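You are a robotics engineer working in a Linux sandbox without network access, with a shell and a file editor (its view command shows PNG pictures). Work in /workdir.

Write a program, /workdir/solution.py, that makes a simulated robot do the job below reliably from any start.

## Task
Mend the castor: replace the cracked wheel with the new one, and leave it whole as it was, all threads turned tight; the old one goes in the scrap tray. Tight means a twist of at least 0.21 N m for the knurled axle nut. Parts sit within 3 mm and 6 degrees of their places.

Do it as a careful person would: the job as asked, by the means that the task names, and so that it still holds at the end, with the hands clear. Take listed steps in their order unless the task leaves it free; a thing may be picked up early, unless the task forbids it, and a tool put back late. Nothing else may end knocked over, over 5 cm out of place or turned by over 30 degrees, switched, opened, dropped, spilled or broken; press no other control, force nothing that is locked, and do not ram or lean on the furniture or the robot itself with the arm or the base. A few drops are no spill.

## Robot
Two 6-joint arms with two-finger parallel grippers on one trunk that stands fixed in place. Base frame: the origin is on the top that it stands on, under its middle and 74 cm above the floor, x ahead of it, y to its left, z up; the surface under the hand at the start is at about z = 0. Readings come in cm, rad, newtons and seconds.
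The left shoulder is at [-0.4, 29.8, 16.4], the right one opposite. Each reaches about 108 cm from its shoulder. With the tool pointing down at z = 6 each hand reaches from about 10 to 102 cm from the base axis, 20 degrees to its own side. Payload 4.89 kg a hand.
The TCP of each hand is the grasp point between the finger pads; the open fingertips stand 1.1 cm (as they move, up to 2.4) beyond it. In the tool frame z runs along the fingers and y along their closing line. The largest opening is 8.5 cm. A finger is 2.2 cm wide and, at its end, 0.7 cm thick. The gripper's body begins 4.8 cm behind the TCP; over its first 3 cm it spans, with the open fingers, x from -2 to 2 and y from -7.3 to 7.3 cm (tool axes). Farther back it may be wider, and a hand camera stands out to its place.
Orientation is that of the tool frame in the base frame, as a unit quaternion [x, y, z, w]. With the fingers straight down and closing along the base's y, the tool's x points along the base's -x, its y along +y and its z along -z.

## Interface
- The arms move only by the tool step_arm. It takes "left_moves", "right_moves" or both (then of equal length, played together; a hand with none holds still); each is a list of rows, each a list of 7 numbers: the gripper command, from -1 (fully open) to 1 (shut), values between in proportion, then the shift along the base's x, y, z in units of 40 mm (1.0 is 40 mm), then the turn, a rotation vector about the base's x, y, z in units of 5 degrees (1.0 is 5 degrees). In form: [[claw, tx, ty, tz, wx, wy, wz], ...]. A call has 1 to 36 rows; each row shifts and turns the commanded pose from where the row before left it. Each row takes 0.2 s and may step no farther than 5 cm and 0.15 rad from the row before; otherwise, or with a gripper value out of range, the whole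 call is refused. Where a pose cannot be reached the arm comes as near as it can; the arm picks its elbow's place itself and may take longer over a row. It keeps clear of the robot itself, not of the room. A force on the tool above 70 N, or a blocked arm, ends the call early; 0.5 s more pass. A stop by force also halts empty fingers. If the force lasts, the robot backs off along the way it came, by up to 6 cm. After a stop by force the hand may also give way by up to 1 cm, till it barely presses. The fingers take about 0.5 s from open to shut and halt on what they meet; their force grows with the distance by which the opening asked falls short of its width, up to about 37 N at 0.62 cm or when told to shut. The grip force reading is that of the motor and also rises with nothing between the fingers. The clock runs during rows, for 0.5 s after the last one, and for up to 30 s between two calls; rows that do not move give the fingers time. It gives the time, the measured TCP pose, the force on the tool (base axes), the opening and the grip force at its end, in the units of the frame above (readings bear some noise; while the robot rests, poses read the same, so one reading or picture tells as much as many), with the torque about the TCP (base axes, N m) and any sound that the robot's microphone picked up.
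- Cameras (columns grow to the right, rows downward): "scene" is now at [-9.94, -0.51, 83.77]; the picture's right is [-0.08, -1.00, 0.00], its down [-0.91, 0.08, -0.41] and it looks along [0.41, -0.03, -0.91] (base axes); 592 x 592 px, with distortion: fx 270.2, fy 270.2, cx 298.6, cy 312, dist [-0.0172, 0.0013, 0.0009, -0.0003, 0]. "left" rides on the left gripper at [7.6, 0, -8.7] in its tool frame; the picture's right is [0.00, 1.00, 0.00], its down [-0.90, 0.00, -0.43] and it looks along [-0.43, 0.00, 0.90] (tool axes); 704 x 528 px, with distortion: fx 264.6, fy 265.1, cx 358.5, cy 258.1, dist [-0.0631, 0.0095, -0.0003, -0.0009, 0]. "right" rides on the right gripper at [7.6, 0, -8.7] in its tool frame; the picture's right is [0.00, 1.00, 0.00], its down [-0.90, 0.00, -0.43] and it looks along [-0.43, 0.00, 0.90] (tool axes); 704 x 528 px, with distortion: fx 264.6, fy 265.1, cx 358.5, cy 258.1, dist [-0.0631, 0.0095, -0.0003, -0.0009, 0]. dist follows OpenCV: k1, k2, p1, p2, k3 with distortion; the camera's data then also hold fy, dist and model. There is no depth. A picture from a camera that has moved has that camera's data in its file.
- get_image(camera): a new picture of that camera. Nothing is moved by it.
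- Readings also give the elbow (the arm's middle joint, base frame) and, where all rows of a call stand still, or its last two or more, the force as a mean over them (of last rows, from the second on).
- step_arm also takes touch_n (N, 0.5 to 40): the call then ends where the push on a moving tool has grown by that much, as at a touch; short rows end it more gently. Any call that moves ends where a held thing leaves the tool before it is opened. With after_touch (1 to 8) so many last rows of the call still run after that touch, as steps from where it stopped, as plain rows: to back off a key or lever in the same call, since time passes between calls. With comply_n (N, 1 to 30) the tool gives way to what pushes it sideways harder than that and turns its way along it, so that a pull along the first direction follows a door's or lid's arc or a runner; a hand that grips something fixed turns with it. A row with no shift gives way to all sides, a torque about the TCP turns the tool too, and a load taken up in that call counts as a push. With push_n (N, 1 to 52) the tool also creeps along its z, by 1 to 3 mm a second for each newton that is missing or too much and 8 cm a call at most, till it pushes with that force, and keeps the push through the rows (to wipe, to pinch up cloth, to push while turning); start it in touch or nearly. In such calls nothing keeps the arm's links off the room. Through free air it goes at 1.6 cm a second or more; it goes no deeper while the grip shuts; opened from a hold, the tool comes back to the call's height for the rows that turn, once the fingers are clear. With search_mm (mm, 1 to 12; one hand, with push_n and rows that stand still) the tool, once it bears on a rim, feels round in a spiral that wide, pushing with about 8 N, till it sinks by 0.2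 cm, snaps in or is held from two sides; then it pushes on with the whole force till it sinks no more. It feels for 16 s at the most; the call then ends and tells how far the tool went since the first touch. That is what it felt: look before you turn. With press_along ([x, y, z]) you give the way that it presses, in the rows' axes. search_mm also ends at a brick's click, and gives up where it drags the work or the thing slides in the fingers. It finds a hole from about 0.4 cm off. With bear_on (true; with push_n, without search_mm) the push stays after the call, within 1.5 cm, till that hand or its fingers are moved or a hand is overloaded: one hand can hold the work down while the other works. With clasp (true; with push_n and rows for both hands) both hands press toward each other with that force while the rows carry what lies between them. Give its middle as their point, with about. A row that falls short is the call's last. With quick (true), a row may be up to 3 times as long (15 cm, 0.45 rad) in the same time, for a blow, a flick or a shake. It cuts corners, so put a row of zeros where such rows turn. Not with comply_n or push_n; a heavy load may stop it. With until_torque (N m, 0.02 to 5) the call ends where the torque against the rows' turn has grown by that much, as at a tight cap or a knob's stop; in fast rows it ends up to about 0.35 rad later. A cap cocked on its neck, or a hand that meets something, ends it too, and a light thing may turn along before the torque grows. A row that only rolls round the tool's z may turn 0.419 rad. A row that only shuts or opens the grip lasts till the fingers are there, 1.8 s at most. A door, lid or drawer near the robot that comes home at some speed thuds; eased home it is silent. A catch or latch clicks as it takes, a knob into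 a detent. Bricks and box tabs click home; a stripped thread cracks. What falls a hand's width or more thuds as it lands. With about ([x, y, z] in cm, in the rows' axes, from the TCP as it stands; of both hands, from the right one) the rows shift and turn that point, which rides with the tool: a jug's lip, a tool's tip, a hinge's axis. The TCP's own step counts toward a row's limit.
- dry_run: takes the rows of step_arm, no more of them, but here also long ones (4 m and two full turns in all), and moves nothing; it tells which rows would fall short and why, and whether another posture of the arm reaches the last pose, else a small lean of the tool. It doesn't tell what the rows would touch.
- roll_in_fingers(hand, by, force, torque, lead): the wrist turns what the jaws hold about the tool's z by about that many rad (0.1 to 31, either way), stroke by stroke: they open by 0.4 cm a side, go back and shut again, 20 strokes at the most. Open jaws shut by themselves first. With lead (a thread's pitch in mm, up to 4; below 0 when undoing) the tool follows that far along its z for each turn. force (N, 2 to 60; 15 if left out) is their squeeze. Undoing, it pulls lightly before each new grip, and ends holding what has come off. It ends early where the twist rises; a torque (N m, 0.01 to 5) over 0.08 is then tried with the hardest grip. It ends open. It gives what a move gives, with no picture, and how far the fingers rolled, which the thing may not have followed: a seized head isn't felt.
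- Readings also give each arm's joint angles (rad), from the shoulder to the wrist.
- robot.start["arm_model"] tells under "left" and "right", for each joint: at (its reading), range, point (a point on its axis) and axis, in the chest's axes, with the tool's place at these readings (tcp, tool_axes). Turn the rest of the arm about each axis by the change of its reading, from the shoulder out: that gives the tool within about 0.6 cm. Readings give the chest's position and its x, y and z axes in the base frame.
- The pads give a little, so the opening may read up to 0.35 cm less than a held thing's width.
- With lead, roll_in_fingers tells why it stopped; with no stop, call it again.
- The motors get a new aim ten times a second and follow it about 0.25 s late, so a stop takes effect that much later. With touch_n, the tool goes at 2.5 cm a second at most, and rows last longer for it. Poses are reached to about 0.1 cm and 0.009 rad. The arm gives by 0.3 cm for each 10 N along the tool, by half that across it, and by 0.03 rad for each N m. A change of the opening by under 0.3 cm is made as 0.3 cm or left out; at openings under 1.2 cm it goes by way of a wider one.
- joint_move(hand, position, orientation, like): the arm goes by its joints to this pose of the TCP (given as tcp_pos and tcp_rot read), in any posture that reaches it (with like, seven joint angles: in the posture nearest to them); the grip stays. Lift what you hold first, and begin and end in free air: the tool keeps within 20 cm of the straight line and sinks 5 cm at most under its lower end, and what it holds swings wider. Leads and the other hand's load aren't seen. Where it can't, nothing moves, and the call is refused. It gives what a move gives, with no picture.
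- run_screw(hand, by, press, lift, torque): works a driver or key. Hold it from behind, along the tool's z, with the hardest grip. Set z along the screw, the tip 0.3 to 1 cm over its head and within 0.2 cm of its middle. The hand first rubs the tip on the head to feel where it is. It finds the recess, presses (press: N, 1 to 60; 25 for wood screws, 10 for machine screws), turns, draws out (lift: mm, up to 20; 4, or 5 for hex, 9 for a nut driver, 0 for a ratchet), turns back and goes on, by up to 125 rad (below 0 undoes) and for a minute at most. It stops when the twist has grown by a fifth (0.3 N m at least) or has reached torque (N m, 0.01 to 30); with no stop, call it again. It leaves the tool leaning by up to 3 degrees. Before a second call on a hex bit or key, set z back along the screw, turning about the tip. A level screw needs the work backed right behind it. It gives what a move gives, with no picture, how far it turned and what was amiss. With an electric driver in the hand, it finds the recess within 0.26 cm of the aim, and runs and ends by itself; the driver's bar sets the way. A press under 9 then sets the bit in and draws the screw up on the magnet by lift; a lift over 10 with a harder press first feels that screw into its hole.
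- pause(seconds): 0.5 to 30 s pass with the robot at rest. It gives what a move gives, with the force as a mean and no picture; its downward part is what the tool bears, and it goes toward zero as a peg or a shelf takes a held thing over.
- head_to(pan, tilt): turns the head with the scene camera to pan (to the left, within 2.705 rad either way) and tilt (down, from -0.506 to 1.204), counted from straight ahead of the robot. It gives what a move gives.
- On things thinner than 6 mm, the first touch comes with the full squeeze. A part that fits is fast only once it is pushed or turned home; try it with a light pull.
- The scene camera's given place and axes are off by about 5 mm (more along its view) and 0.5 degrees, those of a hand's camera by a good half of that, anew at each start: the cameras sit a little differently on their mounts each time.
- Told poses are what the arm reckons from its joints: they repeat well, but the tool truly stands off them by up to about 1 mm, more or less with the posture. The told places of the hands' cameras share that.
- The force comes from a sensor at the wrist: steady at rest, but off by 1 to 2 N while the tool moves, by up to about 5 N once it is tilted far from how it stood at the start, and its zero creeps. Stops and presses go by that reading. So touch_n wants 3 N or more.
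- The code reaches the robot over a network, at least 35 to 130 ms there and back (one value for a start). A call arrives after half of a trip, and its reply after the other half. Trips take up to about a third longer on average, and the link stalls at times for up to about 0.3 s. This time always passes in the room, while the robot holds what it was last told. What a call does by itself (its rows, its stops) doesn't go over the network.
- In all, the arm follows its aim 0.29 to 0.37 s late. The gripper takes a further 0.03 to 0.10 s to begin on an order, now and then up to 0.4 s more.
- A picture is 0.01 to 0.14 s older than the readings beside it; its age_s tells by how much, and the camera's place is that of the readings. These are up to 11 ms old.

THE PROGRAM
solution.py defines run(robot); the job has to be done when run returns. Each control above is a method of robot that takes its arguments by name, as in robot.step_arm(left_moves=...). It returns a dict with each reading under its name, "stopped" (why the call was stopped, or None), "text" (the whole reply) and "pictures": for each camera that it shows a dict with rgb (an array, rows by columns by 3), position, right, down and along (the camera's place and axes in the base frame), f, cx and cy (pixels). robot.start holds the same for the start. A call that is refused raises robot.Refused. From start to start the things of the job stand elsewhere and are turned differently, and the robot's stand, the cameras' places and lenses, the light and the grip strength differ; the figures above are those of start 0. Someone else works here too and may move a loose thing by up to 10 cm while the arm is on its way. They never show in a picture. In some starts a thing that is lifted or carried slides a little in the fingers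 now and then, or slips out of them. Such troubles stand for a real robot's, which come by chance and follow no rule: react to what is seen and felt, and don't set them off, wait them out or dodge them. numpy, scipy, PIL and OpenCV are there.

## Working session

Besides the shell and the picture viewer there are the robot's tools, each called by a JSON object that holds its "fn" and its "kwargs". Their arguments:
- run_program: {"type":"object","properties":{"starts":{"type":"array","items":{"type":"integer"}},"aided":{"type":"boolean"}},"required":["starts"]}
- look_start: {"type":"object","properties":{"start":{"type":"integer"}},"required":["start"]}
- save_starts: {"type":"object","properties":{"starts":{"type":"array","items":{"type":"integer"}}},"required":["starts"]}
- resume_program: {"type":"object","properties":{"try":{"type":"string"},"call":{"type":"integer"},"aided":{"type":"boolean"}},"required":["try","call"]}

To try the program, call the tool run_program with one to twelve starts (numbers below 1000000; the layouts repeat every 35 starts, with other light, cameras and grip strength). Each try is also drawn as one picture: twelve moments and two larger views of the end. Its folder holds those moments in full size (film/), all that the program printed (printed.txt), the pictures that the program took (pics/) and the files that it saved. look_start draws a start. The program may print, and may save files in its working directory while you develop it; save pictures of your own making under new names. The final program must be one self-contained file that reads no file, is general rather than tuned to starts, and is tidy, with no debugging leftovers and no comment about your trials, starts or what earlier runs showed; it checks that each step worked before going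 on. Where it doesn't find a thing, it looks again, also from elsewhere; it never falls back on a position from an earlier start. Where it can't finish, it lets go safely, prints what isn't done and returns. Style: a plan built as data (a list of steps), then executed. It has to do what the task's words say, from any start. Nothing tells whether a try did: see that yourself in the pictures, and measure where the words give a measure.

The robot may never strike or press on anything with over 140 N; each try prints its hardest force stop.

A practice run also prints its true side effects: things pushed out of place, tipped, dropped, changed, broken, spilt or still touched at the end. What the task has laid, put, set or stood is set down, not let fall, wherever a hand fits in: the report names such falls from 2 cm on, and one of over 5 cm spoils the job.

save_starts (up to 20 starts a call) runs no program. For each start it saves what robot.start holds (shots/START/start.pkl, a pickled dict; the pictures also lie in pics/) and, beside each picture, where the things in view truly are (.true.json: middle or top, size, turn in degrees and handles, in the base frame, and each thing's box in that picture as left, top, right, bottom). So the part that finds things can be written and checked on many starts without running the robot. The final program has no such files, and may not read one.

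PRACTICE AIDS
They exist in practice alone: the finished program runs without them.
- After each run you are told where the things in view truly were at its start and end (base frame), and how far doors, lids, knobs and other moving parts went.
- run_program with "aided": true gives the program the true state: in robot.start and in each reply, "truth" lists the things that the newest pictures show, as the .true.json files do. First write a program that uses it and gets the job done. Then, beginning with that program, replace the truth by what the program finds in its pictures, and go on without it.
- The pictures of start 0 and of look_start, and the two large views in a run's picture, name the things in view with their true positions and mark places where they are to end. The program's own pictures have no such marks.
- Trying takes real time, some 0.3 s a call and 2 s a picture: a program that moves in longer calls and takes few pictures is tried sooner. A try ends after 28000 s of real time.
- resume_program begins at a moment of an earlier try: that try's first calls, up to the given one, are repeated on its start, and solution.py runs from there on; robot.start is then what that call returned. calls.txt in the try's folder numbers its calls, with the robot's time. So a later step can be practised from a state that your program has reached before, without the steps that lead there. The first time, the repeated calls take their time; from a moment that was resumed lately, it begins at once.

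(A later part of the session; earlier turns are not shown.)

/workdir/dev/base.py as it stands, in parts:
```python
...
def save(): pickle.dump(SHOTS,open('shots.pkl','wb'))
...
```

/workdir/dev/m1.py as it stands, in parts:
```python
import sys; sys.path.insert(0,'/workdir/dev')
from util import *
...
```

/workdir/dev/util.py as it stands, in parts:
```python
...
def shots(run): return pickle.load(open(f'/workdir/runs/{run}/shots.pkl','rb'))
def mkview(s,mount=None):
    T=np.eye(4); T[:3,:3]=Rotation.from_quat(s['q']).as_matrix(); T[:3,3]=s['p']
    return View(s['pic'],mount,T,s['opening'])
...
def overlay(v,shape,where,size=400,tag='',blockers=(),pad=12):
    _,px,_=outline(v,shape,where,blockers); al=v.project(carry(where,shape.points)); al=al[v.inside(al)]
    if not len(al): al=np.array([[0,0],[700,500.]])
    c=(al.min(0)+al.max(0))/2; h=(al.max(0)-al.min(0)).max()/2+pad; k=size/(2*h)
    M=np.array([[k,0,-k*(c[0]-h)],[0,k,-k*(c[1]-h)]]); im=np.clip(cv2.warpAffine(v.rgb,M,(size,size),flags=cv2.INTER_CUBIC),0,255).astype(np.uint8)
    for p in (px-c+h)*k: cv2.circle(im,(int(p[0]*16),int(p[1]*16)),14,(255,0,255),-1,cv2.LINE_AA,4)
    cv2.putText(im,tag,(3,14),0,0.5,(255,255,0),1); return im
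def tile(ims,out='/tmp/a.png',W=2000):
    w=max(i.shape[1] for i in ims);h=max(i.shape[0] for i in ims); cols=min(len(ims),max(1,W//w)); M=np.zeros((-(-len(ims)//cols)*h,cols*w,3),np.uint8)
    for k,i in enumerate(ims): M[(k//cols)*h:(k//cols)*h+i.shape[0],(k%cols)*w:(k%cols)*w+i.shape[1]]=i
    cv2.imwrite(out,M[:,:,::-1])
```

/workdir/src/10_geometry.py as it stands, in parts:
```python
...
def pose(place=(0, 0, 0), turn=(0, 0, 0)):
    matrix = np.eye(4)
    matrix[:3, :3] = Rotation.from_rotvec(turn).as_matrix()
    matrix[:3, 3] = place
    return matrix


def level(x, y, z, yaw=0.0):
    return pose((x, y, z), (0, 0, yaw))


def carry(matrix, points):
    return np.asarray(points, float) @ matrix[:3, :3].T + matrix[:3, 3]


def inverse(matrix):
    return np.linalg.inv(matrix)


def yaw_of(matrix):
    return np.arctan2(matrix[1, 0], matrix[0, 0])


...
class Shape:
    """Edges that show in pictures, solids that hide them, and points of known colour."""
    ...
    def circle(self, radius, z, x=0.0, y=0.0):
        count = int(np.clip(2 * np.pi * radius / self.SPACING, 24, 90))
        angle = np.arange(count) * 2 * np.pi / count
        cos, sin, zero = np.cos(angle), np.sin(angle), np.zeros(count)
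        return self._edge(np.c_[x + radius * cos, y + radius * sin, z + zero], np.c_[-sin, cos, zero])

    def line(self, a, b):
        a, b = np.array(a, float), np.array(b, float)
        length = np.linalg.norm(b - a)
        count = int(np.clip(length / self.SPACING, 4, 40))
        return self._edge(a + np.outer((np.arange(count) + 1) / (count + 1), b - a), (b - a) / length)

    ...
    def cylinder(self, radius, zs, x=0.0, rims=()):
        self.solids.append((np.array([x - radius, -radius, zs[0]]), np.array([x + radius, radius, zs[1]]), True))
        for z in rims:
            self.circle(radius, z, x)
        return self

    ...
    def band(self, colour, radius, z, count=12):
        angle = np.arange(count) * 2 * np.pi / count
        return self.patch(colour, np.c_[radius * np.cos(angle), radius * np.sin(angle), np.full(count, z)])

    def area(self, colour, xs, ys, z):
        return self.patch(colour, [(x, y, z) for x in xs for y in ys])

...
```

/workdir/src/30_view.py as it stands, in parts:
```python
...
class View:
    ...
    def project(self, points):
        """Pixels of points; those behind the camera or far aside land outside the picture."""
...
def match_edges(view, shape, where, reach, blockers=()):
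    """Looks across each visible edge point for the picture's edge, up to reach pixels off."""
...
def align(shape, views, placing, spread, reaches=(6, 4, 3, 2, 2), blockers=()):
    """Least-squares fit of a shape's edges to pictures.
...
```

View /tmp/a.png

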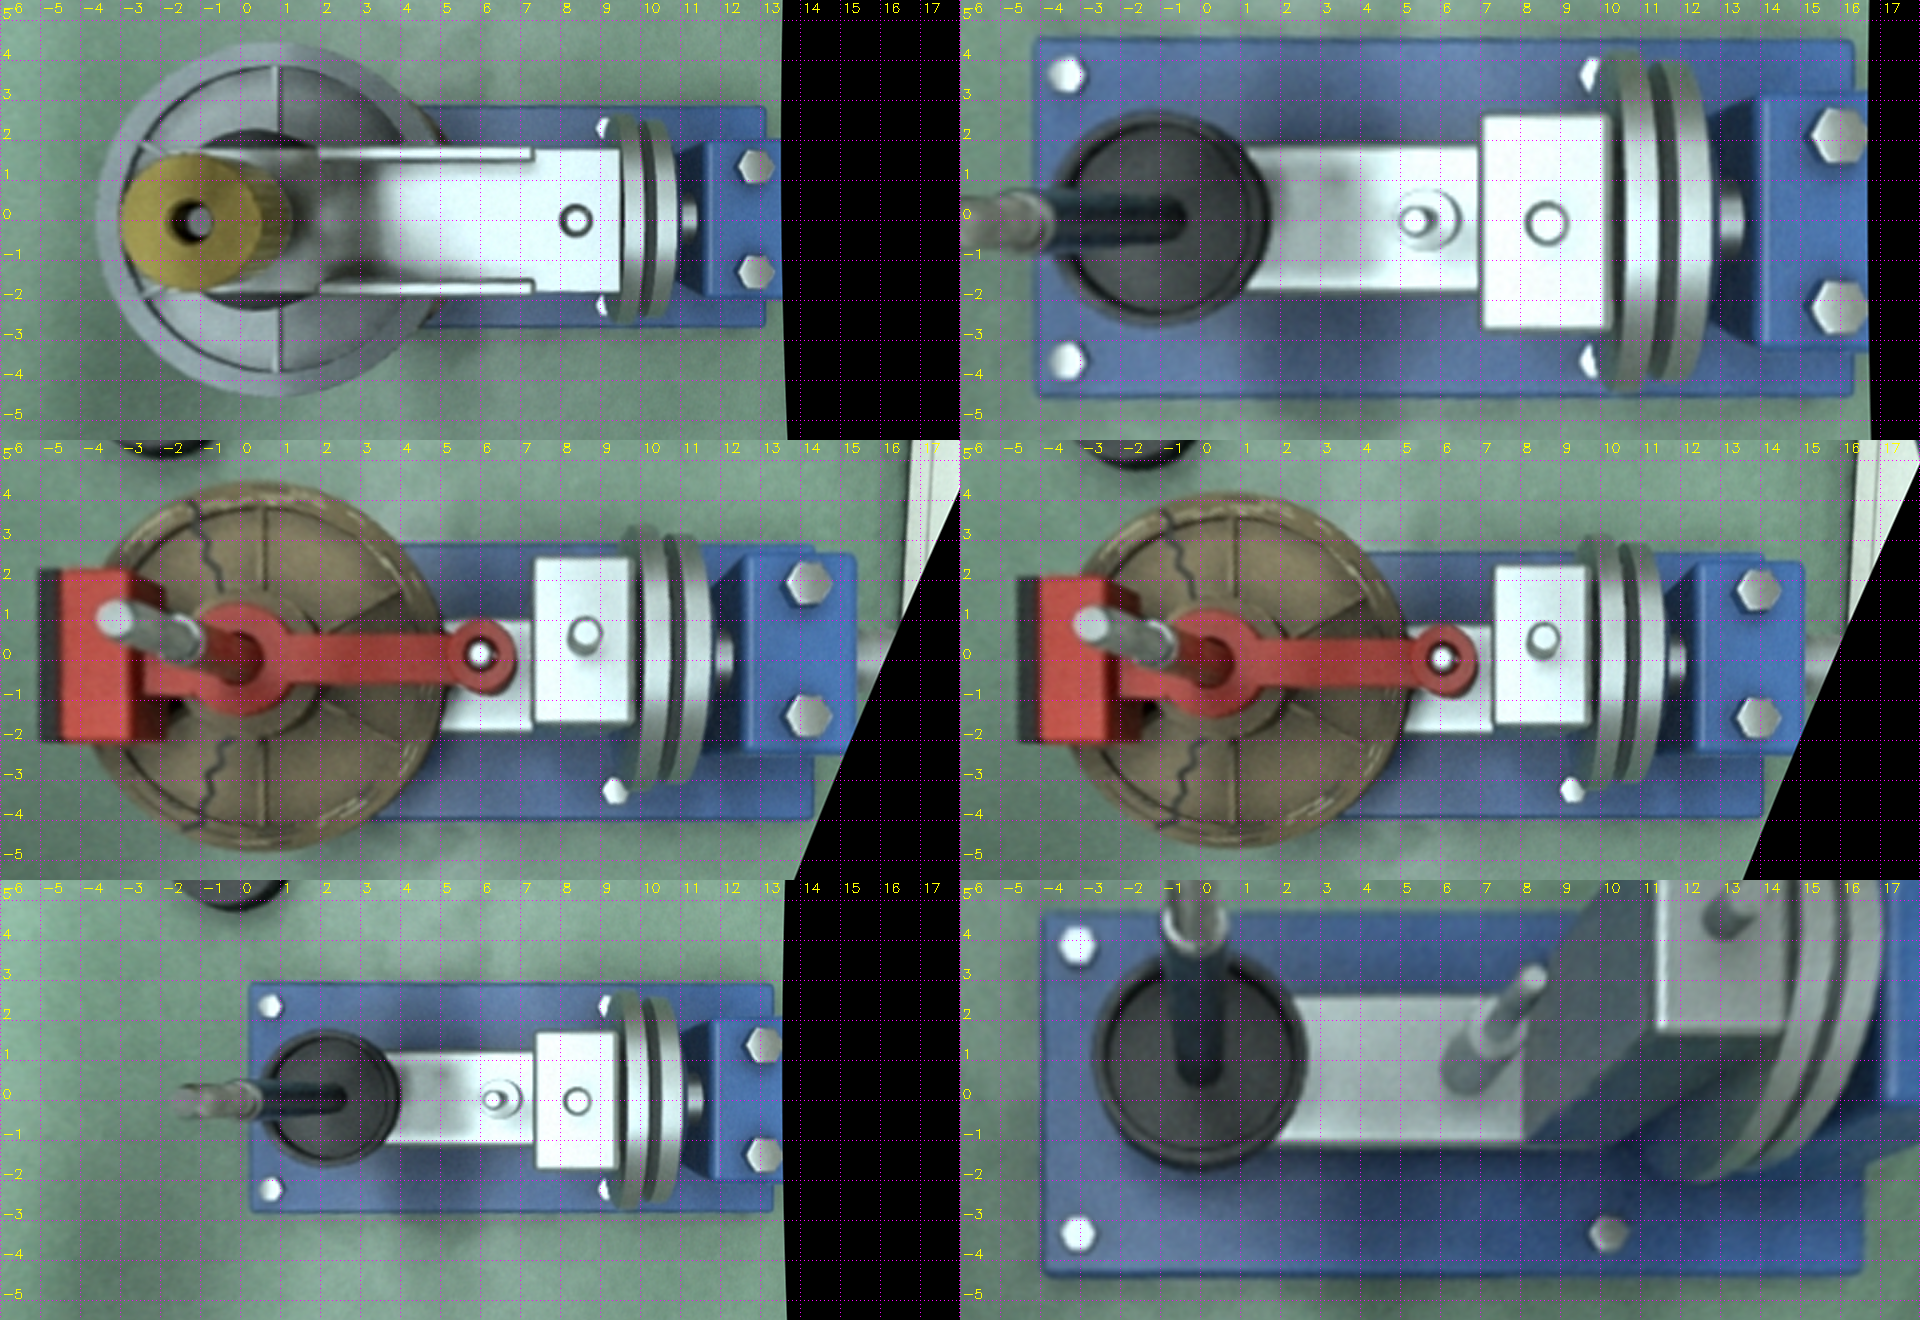

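```bash
cd /workdir; cat > src/20_shapes.py <<'E'


# ---------------------------------------------------------------- the castor and its parts
# A part's origin is at its foot, in the middle of its axle hole; x points to the castor's swivel.

def nut_shape():
    return Shape().cylinder(1.48, (0, 1.6), rims=(0, 1.6)).circle(0.45, 1.6).band("brass", 1.0, 1.6)


def washer_shape():
    return Shape().cylinder(1.32, (0, 0.5), rims=(0, 0.5)).circle(0.5, 0.5).band("steel", 0.9, 0.5)


def plate_shape():
    shape = Shape().box((-1.8, 9.5), (-1.8, 1.8), (0, 0.7), rims=(0, 0.7))
    for side in (-1, 1):
        shape.box((2.4, 7.4), (side * 1.45, side * 1.75), (0.7, 1.6), rims=(1.6,))
    return shape.circle(0.5, 0.7).circle(0.4, 0.7, x=8.4).area("steel", (-1.2, 1.2, 3, 5, 7), (-0.7, 0.7), 0.7)


def guard_shape():
    return Shape().cylinder(2.38, (0, 1.05), rims=(0, 1.05)).circle(0.6, 1.05).band("black", 1.5, 1.05)


def wheel_shape(colour):
    shape = Shape().cylinder(5.0, (0.8, 2.0), rims=(0.8, 2.0)).circle(4.3, 2.0)
    shape.cylinder(1.9, (0, 2.85), rims=(2.85,)).circle(1.2, 2.85).circle(0.6, 2.85)
    return shape.band(colour, 3.2, 1.9, 14).band(colour, 4.6, 2.0, 10)


def brake_shape():
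    shape = Shape().box((-4.7, -2.6), (-2.1, 2.1), (0, 2.05), rims=(0, 2.05))
    shape.line((-4.2, -2.1, 2.05), (-4.2, 2.1, 2.05))
    shape.box((-2.6, -0.9), (-0.85, 0.85), (0.8, 1.3)).box((1.1, 5.4), (-0.55, 0.55), (0.8, 1.3))
    for side in (-1, 1):
        shape.line((1.3, side * 0.55, 1.3), (5.2, side * 0.55, 1.3))
    shape.cylinder(1.3, (0.8, 1.3), rims=(1.3,)).circle(0.6, 1.3)
    shape.cylinder(0.82, (0, 2.05), x=6.0, rims=(2.05,)).circle(0.38, 2.05, x=6.0)
    shape.area("red", (-3.4,), (-1.5, -0.5, 0.5, 1.5), 2.05)
    return shape.area("red", (-1.6, 1.6, 2.6, 3.6, 4.4), (0,), 1.3)


def frame_shape():
    """What stays on the table: base plate, post, swivel, clamp block and axle."""
    shape = Shape().box((-4.2, 16.3), (-4.5, 4.5), (0, 0.7), rims=(0, 0.7))
    shape.box((7.4, 9.4), (-1.7, 1.7), (0.7, 9.4), rims=(9.4,))
    shape.box((12.2, 14.6), (-2.25, 2.25), (0.7, 7.4), rims=(7.4,))
    shape.box((9.4, 11.3), (-3.3, 3.3), (2.6, 9.3)).box((-1.8, 9.4), (-1.8, 1.8), (0.7, 2.5))
    shape.box((14.6, 16.4), (-0.9, 0.9), (5.0, 6.9))
    shape.cylinder(2.4, (2.5, 3.5)).cylinder(0.55, (2.5, 11.6)).cylinder(0.55, (2.5, 7.2), x=6.0)
    for x, y in itertools.product((-3.3, 9.8), (-3.6, 3.6)):
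        shape.circle(0.4, 0.95, x, y)
    return shape
E
cat > dev/refine.py <<'E'
import sys; sys.path.insert(0,'/workdir/dev')
from util import *
import util
_edge=Shape._edge
def edge(self,p,t):
    self.groups=getattr(self,'groups',[])+[(len(self.points),len(self.points)+len(p))]; return _edge(self,p,t)
Shape._edge=edge
def refine(name,shape,obs):
    "obs: list of (view, where, blockers)"
    print('==',name)
    for a,b in shape.groups:
        P=shape.points[a:b]; T=shape.tangents[a:b]; sub=Shape(); sub.points,sub.tangents,sub.solids=P.copy(),T,shape.solids
        circ=np.ptp(T,axis=0).max()>0.5; c=P.mean(0)
        J=[];E=[];W=[];n=0
        for v,w,bl in obs:
            pts,tg,nr,wt,off=match_edges(v,sub,w,2.5,bl); n+=len(pts)
            if not len(pts): continue
            if circ: d1=(pts-c)/np.linalg.norm(P[0]-c)
            else: d1=np.tile(np.abs(np.cross(T[0],UP)),(len(pts),1))
            ds=[d1,np.tile(UP,(len(pts),1))]+([np.tile([1.,0,0],(len(pts),1))] if circ else [])
            p0=v.project(carry(w,pts)); J.append(np.stack([((v.project(carry(w,pts+.01*d))-p0)*nr).sum(1)/.01 for d in ds],1)); E.append(off); W.append(wt)
        if n<10: continue
        J,E,W=map(np.concatenate,(J,E,W)); x=np.zeros(J.shape[1])
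        for _ in range(20):
            w=W/(1+((E-J@x)/.4)**2); x=np.linalg.solve((J*w[:,None]).T@J+np.eye(len(x))*100,(J*w[:,None]).T@E)
        r=E-J@x; good=(W*(abs(r)<.6)).mean()
        if circ: print('  circle r %.2f z %.2f x %.2f y %.1f-> r %.2f z %.2f x %.2f'%(np.linalg.norm(P[0]-c),c[2],c[0],c[1],np.linalg.norm(P[0]-c)+x[0],c[2]+x[1],c[0]+x[2]),'n',n,'good %.2f'%good)
        else:
            k=int(abs(T[0][0])>.5); print('  line %s %.2f z %.2f -> %.2f z %.2f'%('xy'[k],c[k],c[2],c[k]+x[0],c[2]+x[1]),'n',n,'good %.2f'%good)
E
cat > dev/m2.py <<'E'
import sys; sys.path.insert(0,'/workdir/dev')
from refine import *
mount=np.load('/tmp/mount0.npy'); m0=mount.copy(); C=np.load('/tmp/C0.npy')
S6=shots('006_start0'); S7=shots('007_start0')
V=[mkview(s,mount) for s in S6 if s['tag'].startswith('cal')]
wh=wheel_shape('grey'); sh=frame_shape().add(wheel_shape('grey'),2.9).add(wh,6.23).add(guard_shape(),8.3).add(plate_shape(),9.4).add(washer_shape(),10.1).add(nut_shape(),10.6)
def placing(v):
    mount[:]=m0+v[:6]; return [C@level(v[6],v[7],0,v[8])]*len(V)
v,q=align(sh,V,placing,[.3]*3+[.006]*3+[.5,.5,.05],reaches=(4,3,2,2)); W=placing(v)[0]; print(mount.round(4),W[:3,3],np.degrees(yaw_of(W)),q)
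np.save('/tmp/mount0.npy',mount); np.save('/tmp/C0.npy',W)
g=lambda *t:[mkview(s,mount) for s in S7 if s['tag'].startswith(t)]
B=[(sh,W)]
refine('frame',frame_shape(),[(v,W,[]) for v in g('bare')])
at=lambda z:W@level(0,0,z)
refine('nut',nut_shape(),[(v,at(10.6),[]) for v in V])
refine('plate',plate_shape(),[(v,at(9.4),[(nut_shape(),at(10.6)),(washer_shape(),at(10.1))]) for v in V])
refine('guard',guard_shape(),[(v,at(8.3),B) for v in V]+[(v,at(8.3),[]) for v in g('guard_before','guard_around')])
refine('wheel',wheel_shape('g'),[(v,at(6.23),B) for v in V])
refine('cracked',wheel_shape('g'),[(v,at(2.9),[(frame_shape(),W)]) for v in g('crackon','cracked_before','cracked_around')])
refine('brake',brake_shape(),[(v,at(4.9),[(frame_shape(),W)]) for v in g('brakeon','brake_before','brake_around')])
tile([overlay(v,sh,W,660) for v in (V[0],V[1],V[4])])
E
python3 dev/m2.py
```

```text
[-0.1689 -0.0905 -0.0566 -0.0014  0.002   0.0015] [ 28.18942647 -15.42590799   0.        ] 44.86388939848802 0.6303837661892242
== frame
  line y -4.50 z 0.00 -> -4.47 z 0.00 n 40 good 0.90
  line y 4.50 z 0.00 -> 4.49 z 0.00 n 40 good 0.90
  line x -4.20 z 0.00 -> -4.00 z 0.03 n 40 good 0.94
  line y -4.50 z 0.70 -> -4.52 z 0.63 n 257 good 0.83
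  line x 16.30 z 0.70 -> 16.42 z 0.78 n 68 good 0.60
  line y 4.50 z 0.70 -> 4.56 z 0.69 n 237 good 0.81
  line x -4.20 z 0.70 -> -4.08 z 0.65 n 248 good 0.83
  line y -1.70 z 9.40 -> -1.73 z 9.32 n 70 good 0.72
  line x 9.40 z 9.40 -> 9.38 z 9.41 n 119 good 0.63
  line y 1.70 z 9.40 -> 1.70 z 9.29 n 70 good 0.81
  line x 7.40 z 9.40 -> 7.41 z 9.28 n 119 good 0.97
  line y -2.25 z 7.40 -> -2.26 z 7.36 n 69 good 0.59
  line x 14.60 z 7.40 -> 14.61 z 7.40 n 120 good 0.11
  line y 2.25 z 7.40 -> 2.25 z 7.39 n 71 good 0.30
  line x 12.20 z 7.40 -> 12.26 z 7.42 n 88 good 0.15
  circle r 0.40 z 0.95 x -3.30 y -3.6-> r 0.38 z 0.88 x -3.12 n 168 good 0.31
  circle r 0.40 z 0.95 x -3.30 y 3.6-> r 0.38 z 0.93 x -3.08 n 168 good 0.71
  circle r 0.40 z 0.95 x 9.80 y -3.6-> r 0.31 z 0.96 x 9.89 n 104 good 0.41
  circle r 0.40 z 0.95 x 9.80 y 3.6-> r 0.32 z 1.02 x 9.88 n 63 good 0.51
== nut
  circle r 1.48 z 0.00 x -0.00 y 0.0-> r 1.48 z 0.03 x -0.00 n 154 good 0.81
  circle r 1.48 z 1.60 x -0.00 y 0.0-> r 1.47 z 1.63 x 0.01 n 322 good 0.64
  circle r 0.45 z 1.60 x -0.00 y -0.0-> r 0.44 z 1.57 x -0.03 n 168 good 0.78
== plate
  line y -1.80 z 0.00 -> -1.79 z 0.01 n 40 good 0.45
  line y 1.80 z 0.00 -> 1.76 z 0.01 n 80 good 0.64
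  line x -1.80 z 0.00 -> -1.79 z 0.00 n 54 good 0.53
  line y -1.80 z 0.70 -> -1.80 z 0.70 n 139 good 0.68
  line x 9.50 z 0.70 -> 9.45 z 0.89 n 126 good 0.30
  line y 1.80 z 0.70 -> 1.79 z 0.70 n 170 good 0.72
  line x -1.80 z 0.70 -> -1.80 z 0.68 n 109 good 0.88
  line y -1.45 z 1.60 -> -1.47 z 1.53 n 175 good 0.83
  line x 7.40 z 1.60 -> 7.40 z 1.56 n 28 good 0.29
  line y -1.75 z 1.60 -> -1.76 z 1.56 n 175 good 0.80
  line x 2.40 z 1.60 -> 2.29 z 1.56 n 28 good 0.57
  line y 1.45 z 1.60 -> 1.47 z 1.53 n 175 good 0.84
  line x 7.40 z 1.60 -> 7.40 z 1.59 n 28 good 0.33
  line y 1.75 z 1.60 -> 1.74 z 1.58 n 168 good 0.74
  line x 2.40 z 1.60 -> 2.30 z 1.58 n 28 good 0.54
  circle r 0.40 z 0.70 x 8.40 y -0.0-> r 0.43 z 0.71 x 8.39 n 168 good 0.77
== guard
  circle r 2.38 z 0.00 x -0.00 y -0.0-> r 2.38 z 0.08 x -0.01 n 250 good 0.90
  circle r 2.38 z 1.05 x -0.00 y -0.0-> r 2.37 z 1.05 x -0.02 n 426 good 0.72
  circle r 0.60 z 1.05 x -0.00 y -0.0-> r 0.54 z 1.05 x 0.04 n 48 good 0.71
== wheel
  circle r 5.00 z 0.80 x -0.00 y -0.0-> r 4.95 z 0.89 x 0.02 n 171 good 0.67
  circle r 5.00 z 2.00 x -0.00 y -0.0-> r 5.01 z 1.89 x 0.00 n 536 good 0.62
  circle r 4.30 z 2.00 x -0.00 y -0.0-> r 4.34 z 1.95 x -0.02 n 522 good 0.70
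== cracked
  circle r 5.00 z 0.80 x -0.00 y -0.0-> r 5.00 z 0.83 x 0.03 n 162 good 0.52
  circle r 5.00 z 2.00 x -0.00 y -0.0-> r 4.98 z 1.89 x -0.00 n 496 good 0.65
  circle r 4.30 z 2.00 x -0.00 y -0.0-> r 4.32 z 1.96 x -0.01 n 483 good 0.50
  circle r 1.90 z 2.85 x -0.00 y 0.0-> r 1.88 z 2.74 x -0.00 n 314 good 0.70
  circle r 1.20 z 2.85 x 0.00 y -0.0-> r 1.27 z 2.84 x 0.01 n 184 good 0.82
  circle r 0.60 z 2.85 x -0.00 y -0.0-> r 0.69 z 2.83 x -0.01 n 90 good 0.78
== brake
  line y -2.10 z 0.00 -> -1.99 z 0.02 n 30 good 0.75
  line x -2.60 z 0.00 -> -2.49 z -0.06 n 27 good 0.42
  line x -4.70 z 0.00 -> -4.54 z -0.02 n 63 good 0.34
  line y -2.10 z 2.05 -> -2.07 z 2.09 n 60 good 0.69
  line x -2.60 z 2.05 -> -2.44 z 1.98 n 110 good 0.38
  line y 2.10 z 2.05 -> 2.10 z 2.01 n 60 good 0.67
  line x -4.70 z 2.05 -> -4.58 z 1.97 n 126 good 0.93
  line x -4.20 z 2.05 -> -4.04 z 1.92 n 126 good 0.28
  line y -0.55 z 1.30 -> -0.58 z 1.39 n 67 good 0.72
  line y 0.55 z 1.30 -> 0.64 z 1.35 n 64 good 0.90
  circle r 1.30 z 1.30 x -0.00 y 0.0-> r 1.37 z 1.42 x -0.01 n 193 good 0.51
  circle r 0.60 z 1.30 x -0.00 y -0.0-> r 0.67 z 1.45 x -0.00 n 90 good 0.89
  circle r 0.82 z 2.05 x 6.00 y -0.0-> r 0.85 z 2.13 x 6.06 n 125 good 0.64
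```

View /tmp/a.png

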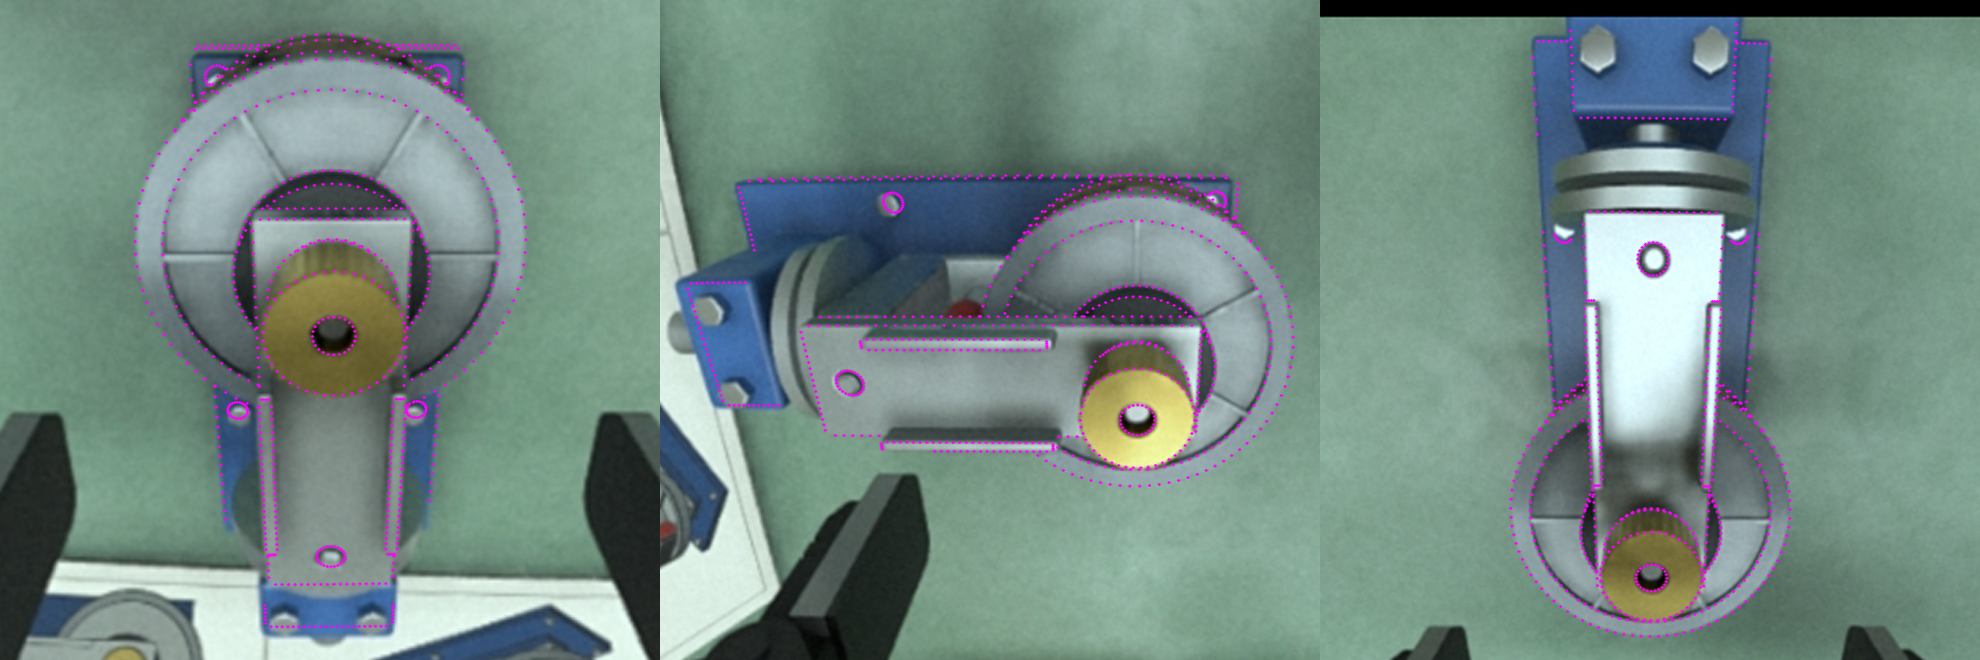

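```bash
cd /workdir; python3 - <<'E'
import re
f='src/20_shapes.py'; s=open(f).read()
s=s.replace("box((-4.2, 16.3), (-4.5, 4.5), (0, 0.7), rims=(0, 0.7))","box((-4.0, 16.4), (-4.5, 4.5), (0, 0.7), rims=(0, 0.7))")
s=s.replace("shape.box((12.2, 14.6), (-2.25, 2.25), (0.7, 7.4), rims=(7.4,))","shape.box((12.0, 15.0), (-2.3, 2.3), (0.7, 8.0))")
s=s.replace("(0.7, 9.4), rims=(9.4,))","(0.7, 9.35), rims=(9.35,))")
s=s.replace("""    for x, y in itertools.product((-3.3, 9.8), (-3.6, 3.6)):
        shape.circle(0.4, 0.95, x, y)
""","")
s=s.replace("cylinder(5.0, (0.8, 2.0), rims=(0.8, 2.0)).circle(4.3, 2.0)","cylinder(5.0, (0.85, 1.95), rims=(0.85, 1.95)).circle(4.33, 1.95)")
s=s.replace("cylinder(1.9, (0, 2.85), rims=(2.85,)).circle(1.2, 2.85).circle(0.6, 2.85)","cylinder(1.88, (0, 2.8), rims=(2.8,)).circle(1.25, 2.8).circle(0.67, 2.8)")
s=s.replace("box((2.4, 7.4), (side * 1.45, side * 1.75), (0.7, 1.6), rims=(1.6,))","box((2.3, 7.4), (side * 1.47, side * 1.77), (0.7, 1.58), rims=(1.58,))")
s=s.replace("circle(0.4, 0.7, x=8.4)","circle(0.43, 0.7, x=8.4)").replace("(-1.8, 9.5)","(-1.8, 9.45)")
s=s.replace("box((-4.7, -2.6), (-2.1, 2.1), (0, 2.05), rims=(0, 2.05))","box((-4.58, -2.45), (-2.1, 2.1), (0, 2.0), rims=(0, 2.0))").replace("(-4.2, -2.1, 2.05), (-4.2, 2.1, 2.05)","(-4.05, -2.1, 2.0), (-4.05, 2.1, 2.0)")
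s=s.replace("(0.8, 1.3)","(0.8, 1.35)").replace("side * 0.55, 1.3)","side * 0.6, 1.35)").replace("(-0.55, 0.55)","(-0.6, 0.6)").replace("cylinder(1.3, (0.8, 1.35), rims=(1.3,)).circle(0.6, 1.3)","cylinder(1.37, (0.8, 1.35), rims=(1.35,)).circle(0.67, 1.35)").replace("cylinder(0.82, (0, 2.05), x=6.0, rims=(2.05,)).circle(0.38, 2.05, x=6.0)","cylinder(0.85, (0, 2.05), x=6.0, rims=(2.05,)).circle(0.4, 2.05, x=6.0)")
open(f,'w').write(s)
E
cat > dev/m3.py <<'E'
import sys; sys.path.insert(0,'/workdir/dev')
from refine import *
np.set_printoptions(precision=4,suppress=True,linewidth=200)
mount=np.load('/tmp/mount0.npy'); m0=mount.copy(); C=np.load('/tmp/C0.npy')
S6=shots('006_start0')
V=[mkview(s,mount) for s in S6 if s['tag'].startswith('cal')]
wh=wheel_shape('grey'); sh=frame_shape().add(wheel_shape('grey'),2.9).add(wh,6.23).add(guard_shape(),8.3).add(plate_shape(),9.4).add(washer_shape(),10.1).add(nut_shape(),10.6)
def placing(v):
    mount[:]=m0+v[:6]; return [C@pose((v[6],v[7],0),v[8:11])]*len(V)
v,q=align(sh,V,placing,[.3]*3+[.006]*3+[.5,.5,.01,.01,.05],reaches=(4,3,2,2)); W=placing(v)[0]; print(mount,carry(W,[0,0,11.5]),W[:3,2],np.degrees(yaw_of(W)),q)
for vw in V+[mkview(s,mount) for s in S6 if s['tag'] in ('atnut','gripnut')]:
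    v,q=align(sh,[vw],lambda v:[W@pose((0,0,11.5))@pose(v[:3],v[3:])@pose((0,0,-11.5))],[.3]*3+[.02]*3,reaches=(3,2,2)); print(v,round(q,2))
np.save('/tmp/mount0.npy',mount); np.save('/tmp/C0.npy',W)
E
python3 dev/m3.py
```

```text
[-0.1967 -0.1245 -0.0468 -0.0032  0.0035  0.0024] [ 28.1904 -15.4328  11.5   ] [ 0.0014 -0.002   1.    ] 44.80965290947124 0.7392506509715667
[ 0.0067 -0.0049  0.0052  0.      0.0004 -0.0003] 0.73
[ 0.0125  0.015  -0.0113  0.0002  0.001  -0.0034] 0.71
[-0.0099  0.0036 -0.0096  0.0001 -0.0009 -0.0002] 0.73
[ 0.0207 -0.0211  0.0004  0.0002  0.0014  0.0025] 0.73
[ 0.0025 -0.001   0.0128  0.0004 -0.0008 -0.0005] 0.8
[-0.0072 -0.0162 -0.0357  0.0013  0.0029  0.002 ] 0.75
[-0.008   0.0065 -0.0026 -0.0005 -0.0015  0.0004] 0.73
[-0.0035 -0.0181 -0.006   0.0014 -0.0019 -0.0005] 0.68
[ 0.0046 -0.0159  0.0045  0.0005 -0.0016 -0.0002] 0.66
```

```bash
cd /workdir; cat > dev/m4.py <<'E'
import sys; sys.path.insert(0,'/workdir/dev')
from refine import *
np.set_printoptions(precision=3,suppress=True,linewidth=200)
mount=np.load('/tmp/mount0.npy'); W=np.load('/tmp/C0.npy')
S7=shots('007_start0'); S8=shots('008_start0')
FL=pose((0,0,0),(0,np.pi,0))
ims=[]
for name,sh,s,dz in (('guard',guard_shape(),0,10.52-8.3),('outer',wheel_shape('g'),0,10.63-6.25),('cracked',wheel_shape('g'),0,7.31-2.9),('brake',brake_shape(),-3.8,7.63-4.92),('plate',plate_shape(),4.2,11.82-9.4)):
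  for t in ('_grip','_inhand','_down'):
    vw=mkview([x for x in S7 if x['tag']==name+t][0],mount)
    P=vw.tool@FL@level(-s,0,-dz)
    bl=[(nut_shape(),P@level(0,0,1.2))] if name=='plate' else []
    v,q=align(sh,[vw],lambda v:[P@pose((s,0,1))@pose(v[:3],v[3:])@pose((-s,0,-1))],[.3,.3,.1,.01,.01,.03],reaches=(6,4,3,2,2),blockers=bl); print(name+t,v,round(q,2))
    if t=='_inhand': ims.append(overlay(vw,sh,P@pose((s,0,1))@pose(v[:3],v[3:])@pose((-s,0,-1))))
sh=frame_shape().add(wheel_shape('grey'),2.9).add(wheel_shape('grey'),6.23).add(guard_shape(),8.3).add(plate_shape(),9.4)
for s in S8[::3]:
    vw=mkview(s,mount); z=[t for t in s['truth'] if 'nut' in t['name']][0]['foot_top_z'][0]
    v,q=align(nut_shape(),[vw],lambda v:[W@level(v[0],v[1],z+v[2])],[.3,.3,.05]); N=W@level(v[0],v[1],z+v[2])
    v2,q2=align(sh,[vw],lambda v:[W@pose((0,0,11.5))@pose(v[:3],v[3:])@pose((0,0,-11.5))],[.3]*3+[.02]*3,reaches=(3,2,2),blockers=[(nut_shape(),N)])
    print('tcp',s['p'],'nut',N[:3,3],'in tool',carry(inverse(vw.tool),N[:3,3]),round(q,2),'castor',v2)
tile(ims)
E
python3 dev/m4.py
```

```text
guard_grip [ 0.046  0.075 -0.069  0.001 -0.    -0.   ] 0.66
guard_inhand [ 0.054  0.085 -0.074 -0.003 -0.005 -0.   ] 0.78
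guard_down [ 0.032  0.057  0.069 -0.002 -0.001 -0.   ] 0.91
outer_grip [ 0.01   0.054 -0.005  0.     0.001 -0.   ] 0.68
outer_inhand [ 0.035  0.068 -0.001  0.     0.002 -0.   ] 0.64
outer_down [ 0.012  0.115 -0.011 -0.001  0.     0.   ] 0.63
cracked_grip [ 0.105  0.072 -0.033 -0.    -0.008 -0.   ] 0.64
cracked_inhand [ 0.076  0.037 -0.009  0.     0.005 -0.   ] 0.71
cracked_down [ 0.064  0.105 -0.01   0.001 -0.001 -0.   ] 0.7
brake_grip [ 0.27   0.088 -0.106 -0.002  0.002  0.   ] 0.62
brake_inhand [ 0.309  0.067 -0.176 -0.001 -0.003  0.007] 0.68
brake_down [ 0.268  0.04  -0.113 -0.001 -0.008  0.009] 0.68
plate_grip [ 0.073  0.104 -0.018 -0.002 -0.013 -0.004] 0.51
plate_inhand [ 0.111  0.089 -0.103 -0.    -0.014 -0.004] 0.56
plate_down [ 0.089  0.109 -0.058 -0.001 -0.008 -0.004] 0.62
tcp [ 28.27 -15.66  13.83] nut [ 28.217 -15.408  11.393] in tool [0.232 0.087 2.438] 0.69 castor [ 0.007 -0.023 -0.003 -0.    -0.003  0.004]
tcp [ 28.28 -15.61  14.02] nut [ 28.223 -15.423  11.506] in tool [0.134 0.135 2.515] 0.67 castor [-0.019 -0.003  0.021 -0.001 -0.004  0.003]
tcp [ 28.33 -15.53  13.83] nut [ 28.198 -15.502  11.378] in tool [0.088 0.082 2.453] 0.7 castor [-0.003 -0.014 -0.025 -0.002 -0.001  0.   ]
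tcp [ 28.28 -15.49  13.97] nut [ 28.223 -15.451  11.5  ] in tool [-0.02   0.054  2.47 ] 0.7 castor [-0.006 -0.016  0.011  0.003 -0.    -0.004]
tcp [ 28.2  -15.48  13.82] nut [ 28.245 -15.463  11.394] in tool [ 0.014 -0.057  2.426] 0.92 castor [-0.003 -0.034  0.064  0.004 -0.001 -0.003]
tcp [ 28.15 -15.49  13.9 ] nut [ 28.23  -15.428  11.441] in tool [ 0.04  -0.104  2.459] 0.94 castor [-0.006 -0.011 -0.005  0.001 -0.003 -0.004]
tcp [ 28.38 -15.54  14.54] nut [ 28.454 -15.47   12.11 ] in tool [ 0.023 -0.101  2.43 ] 0.9 castor [-0.018  0.001 -0.019  0.002 -0.003 -0.004]
```

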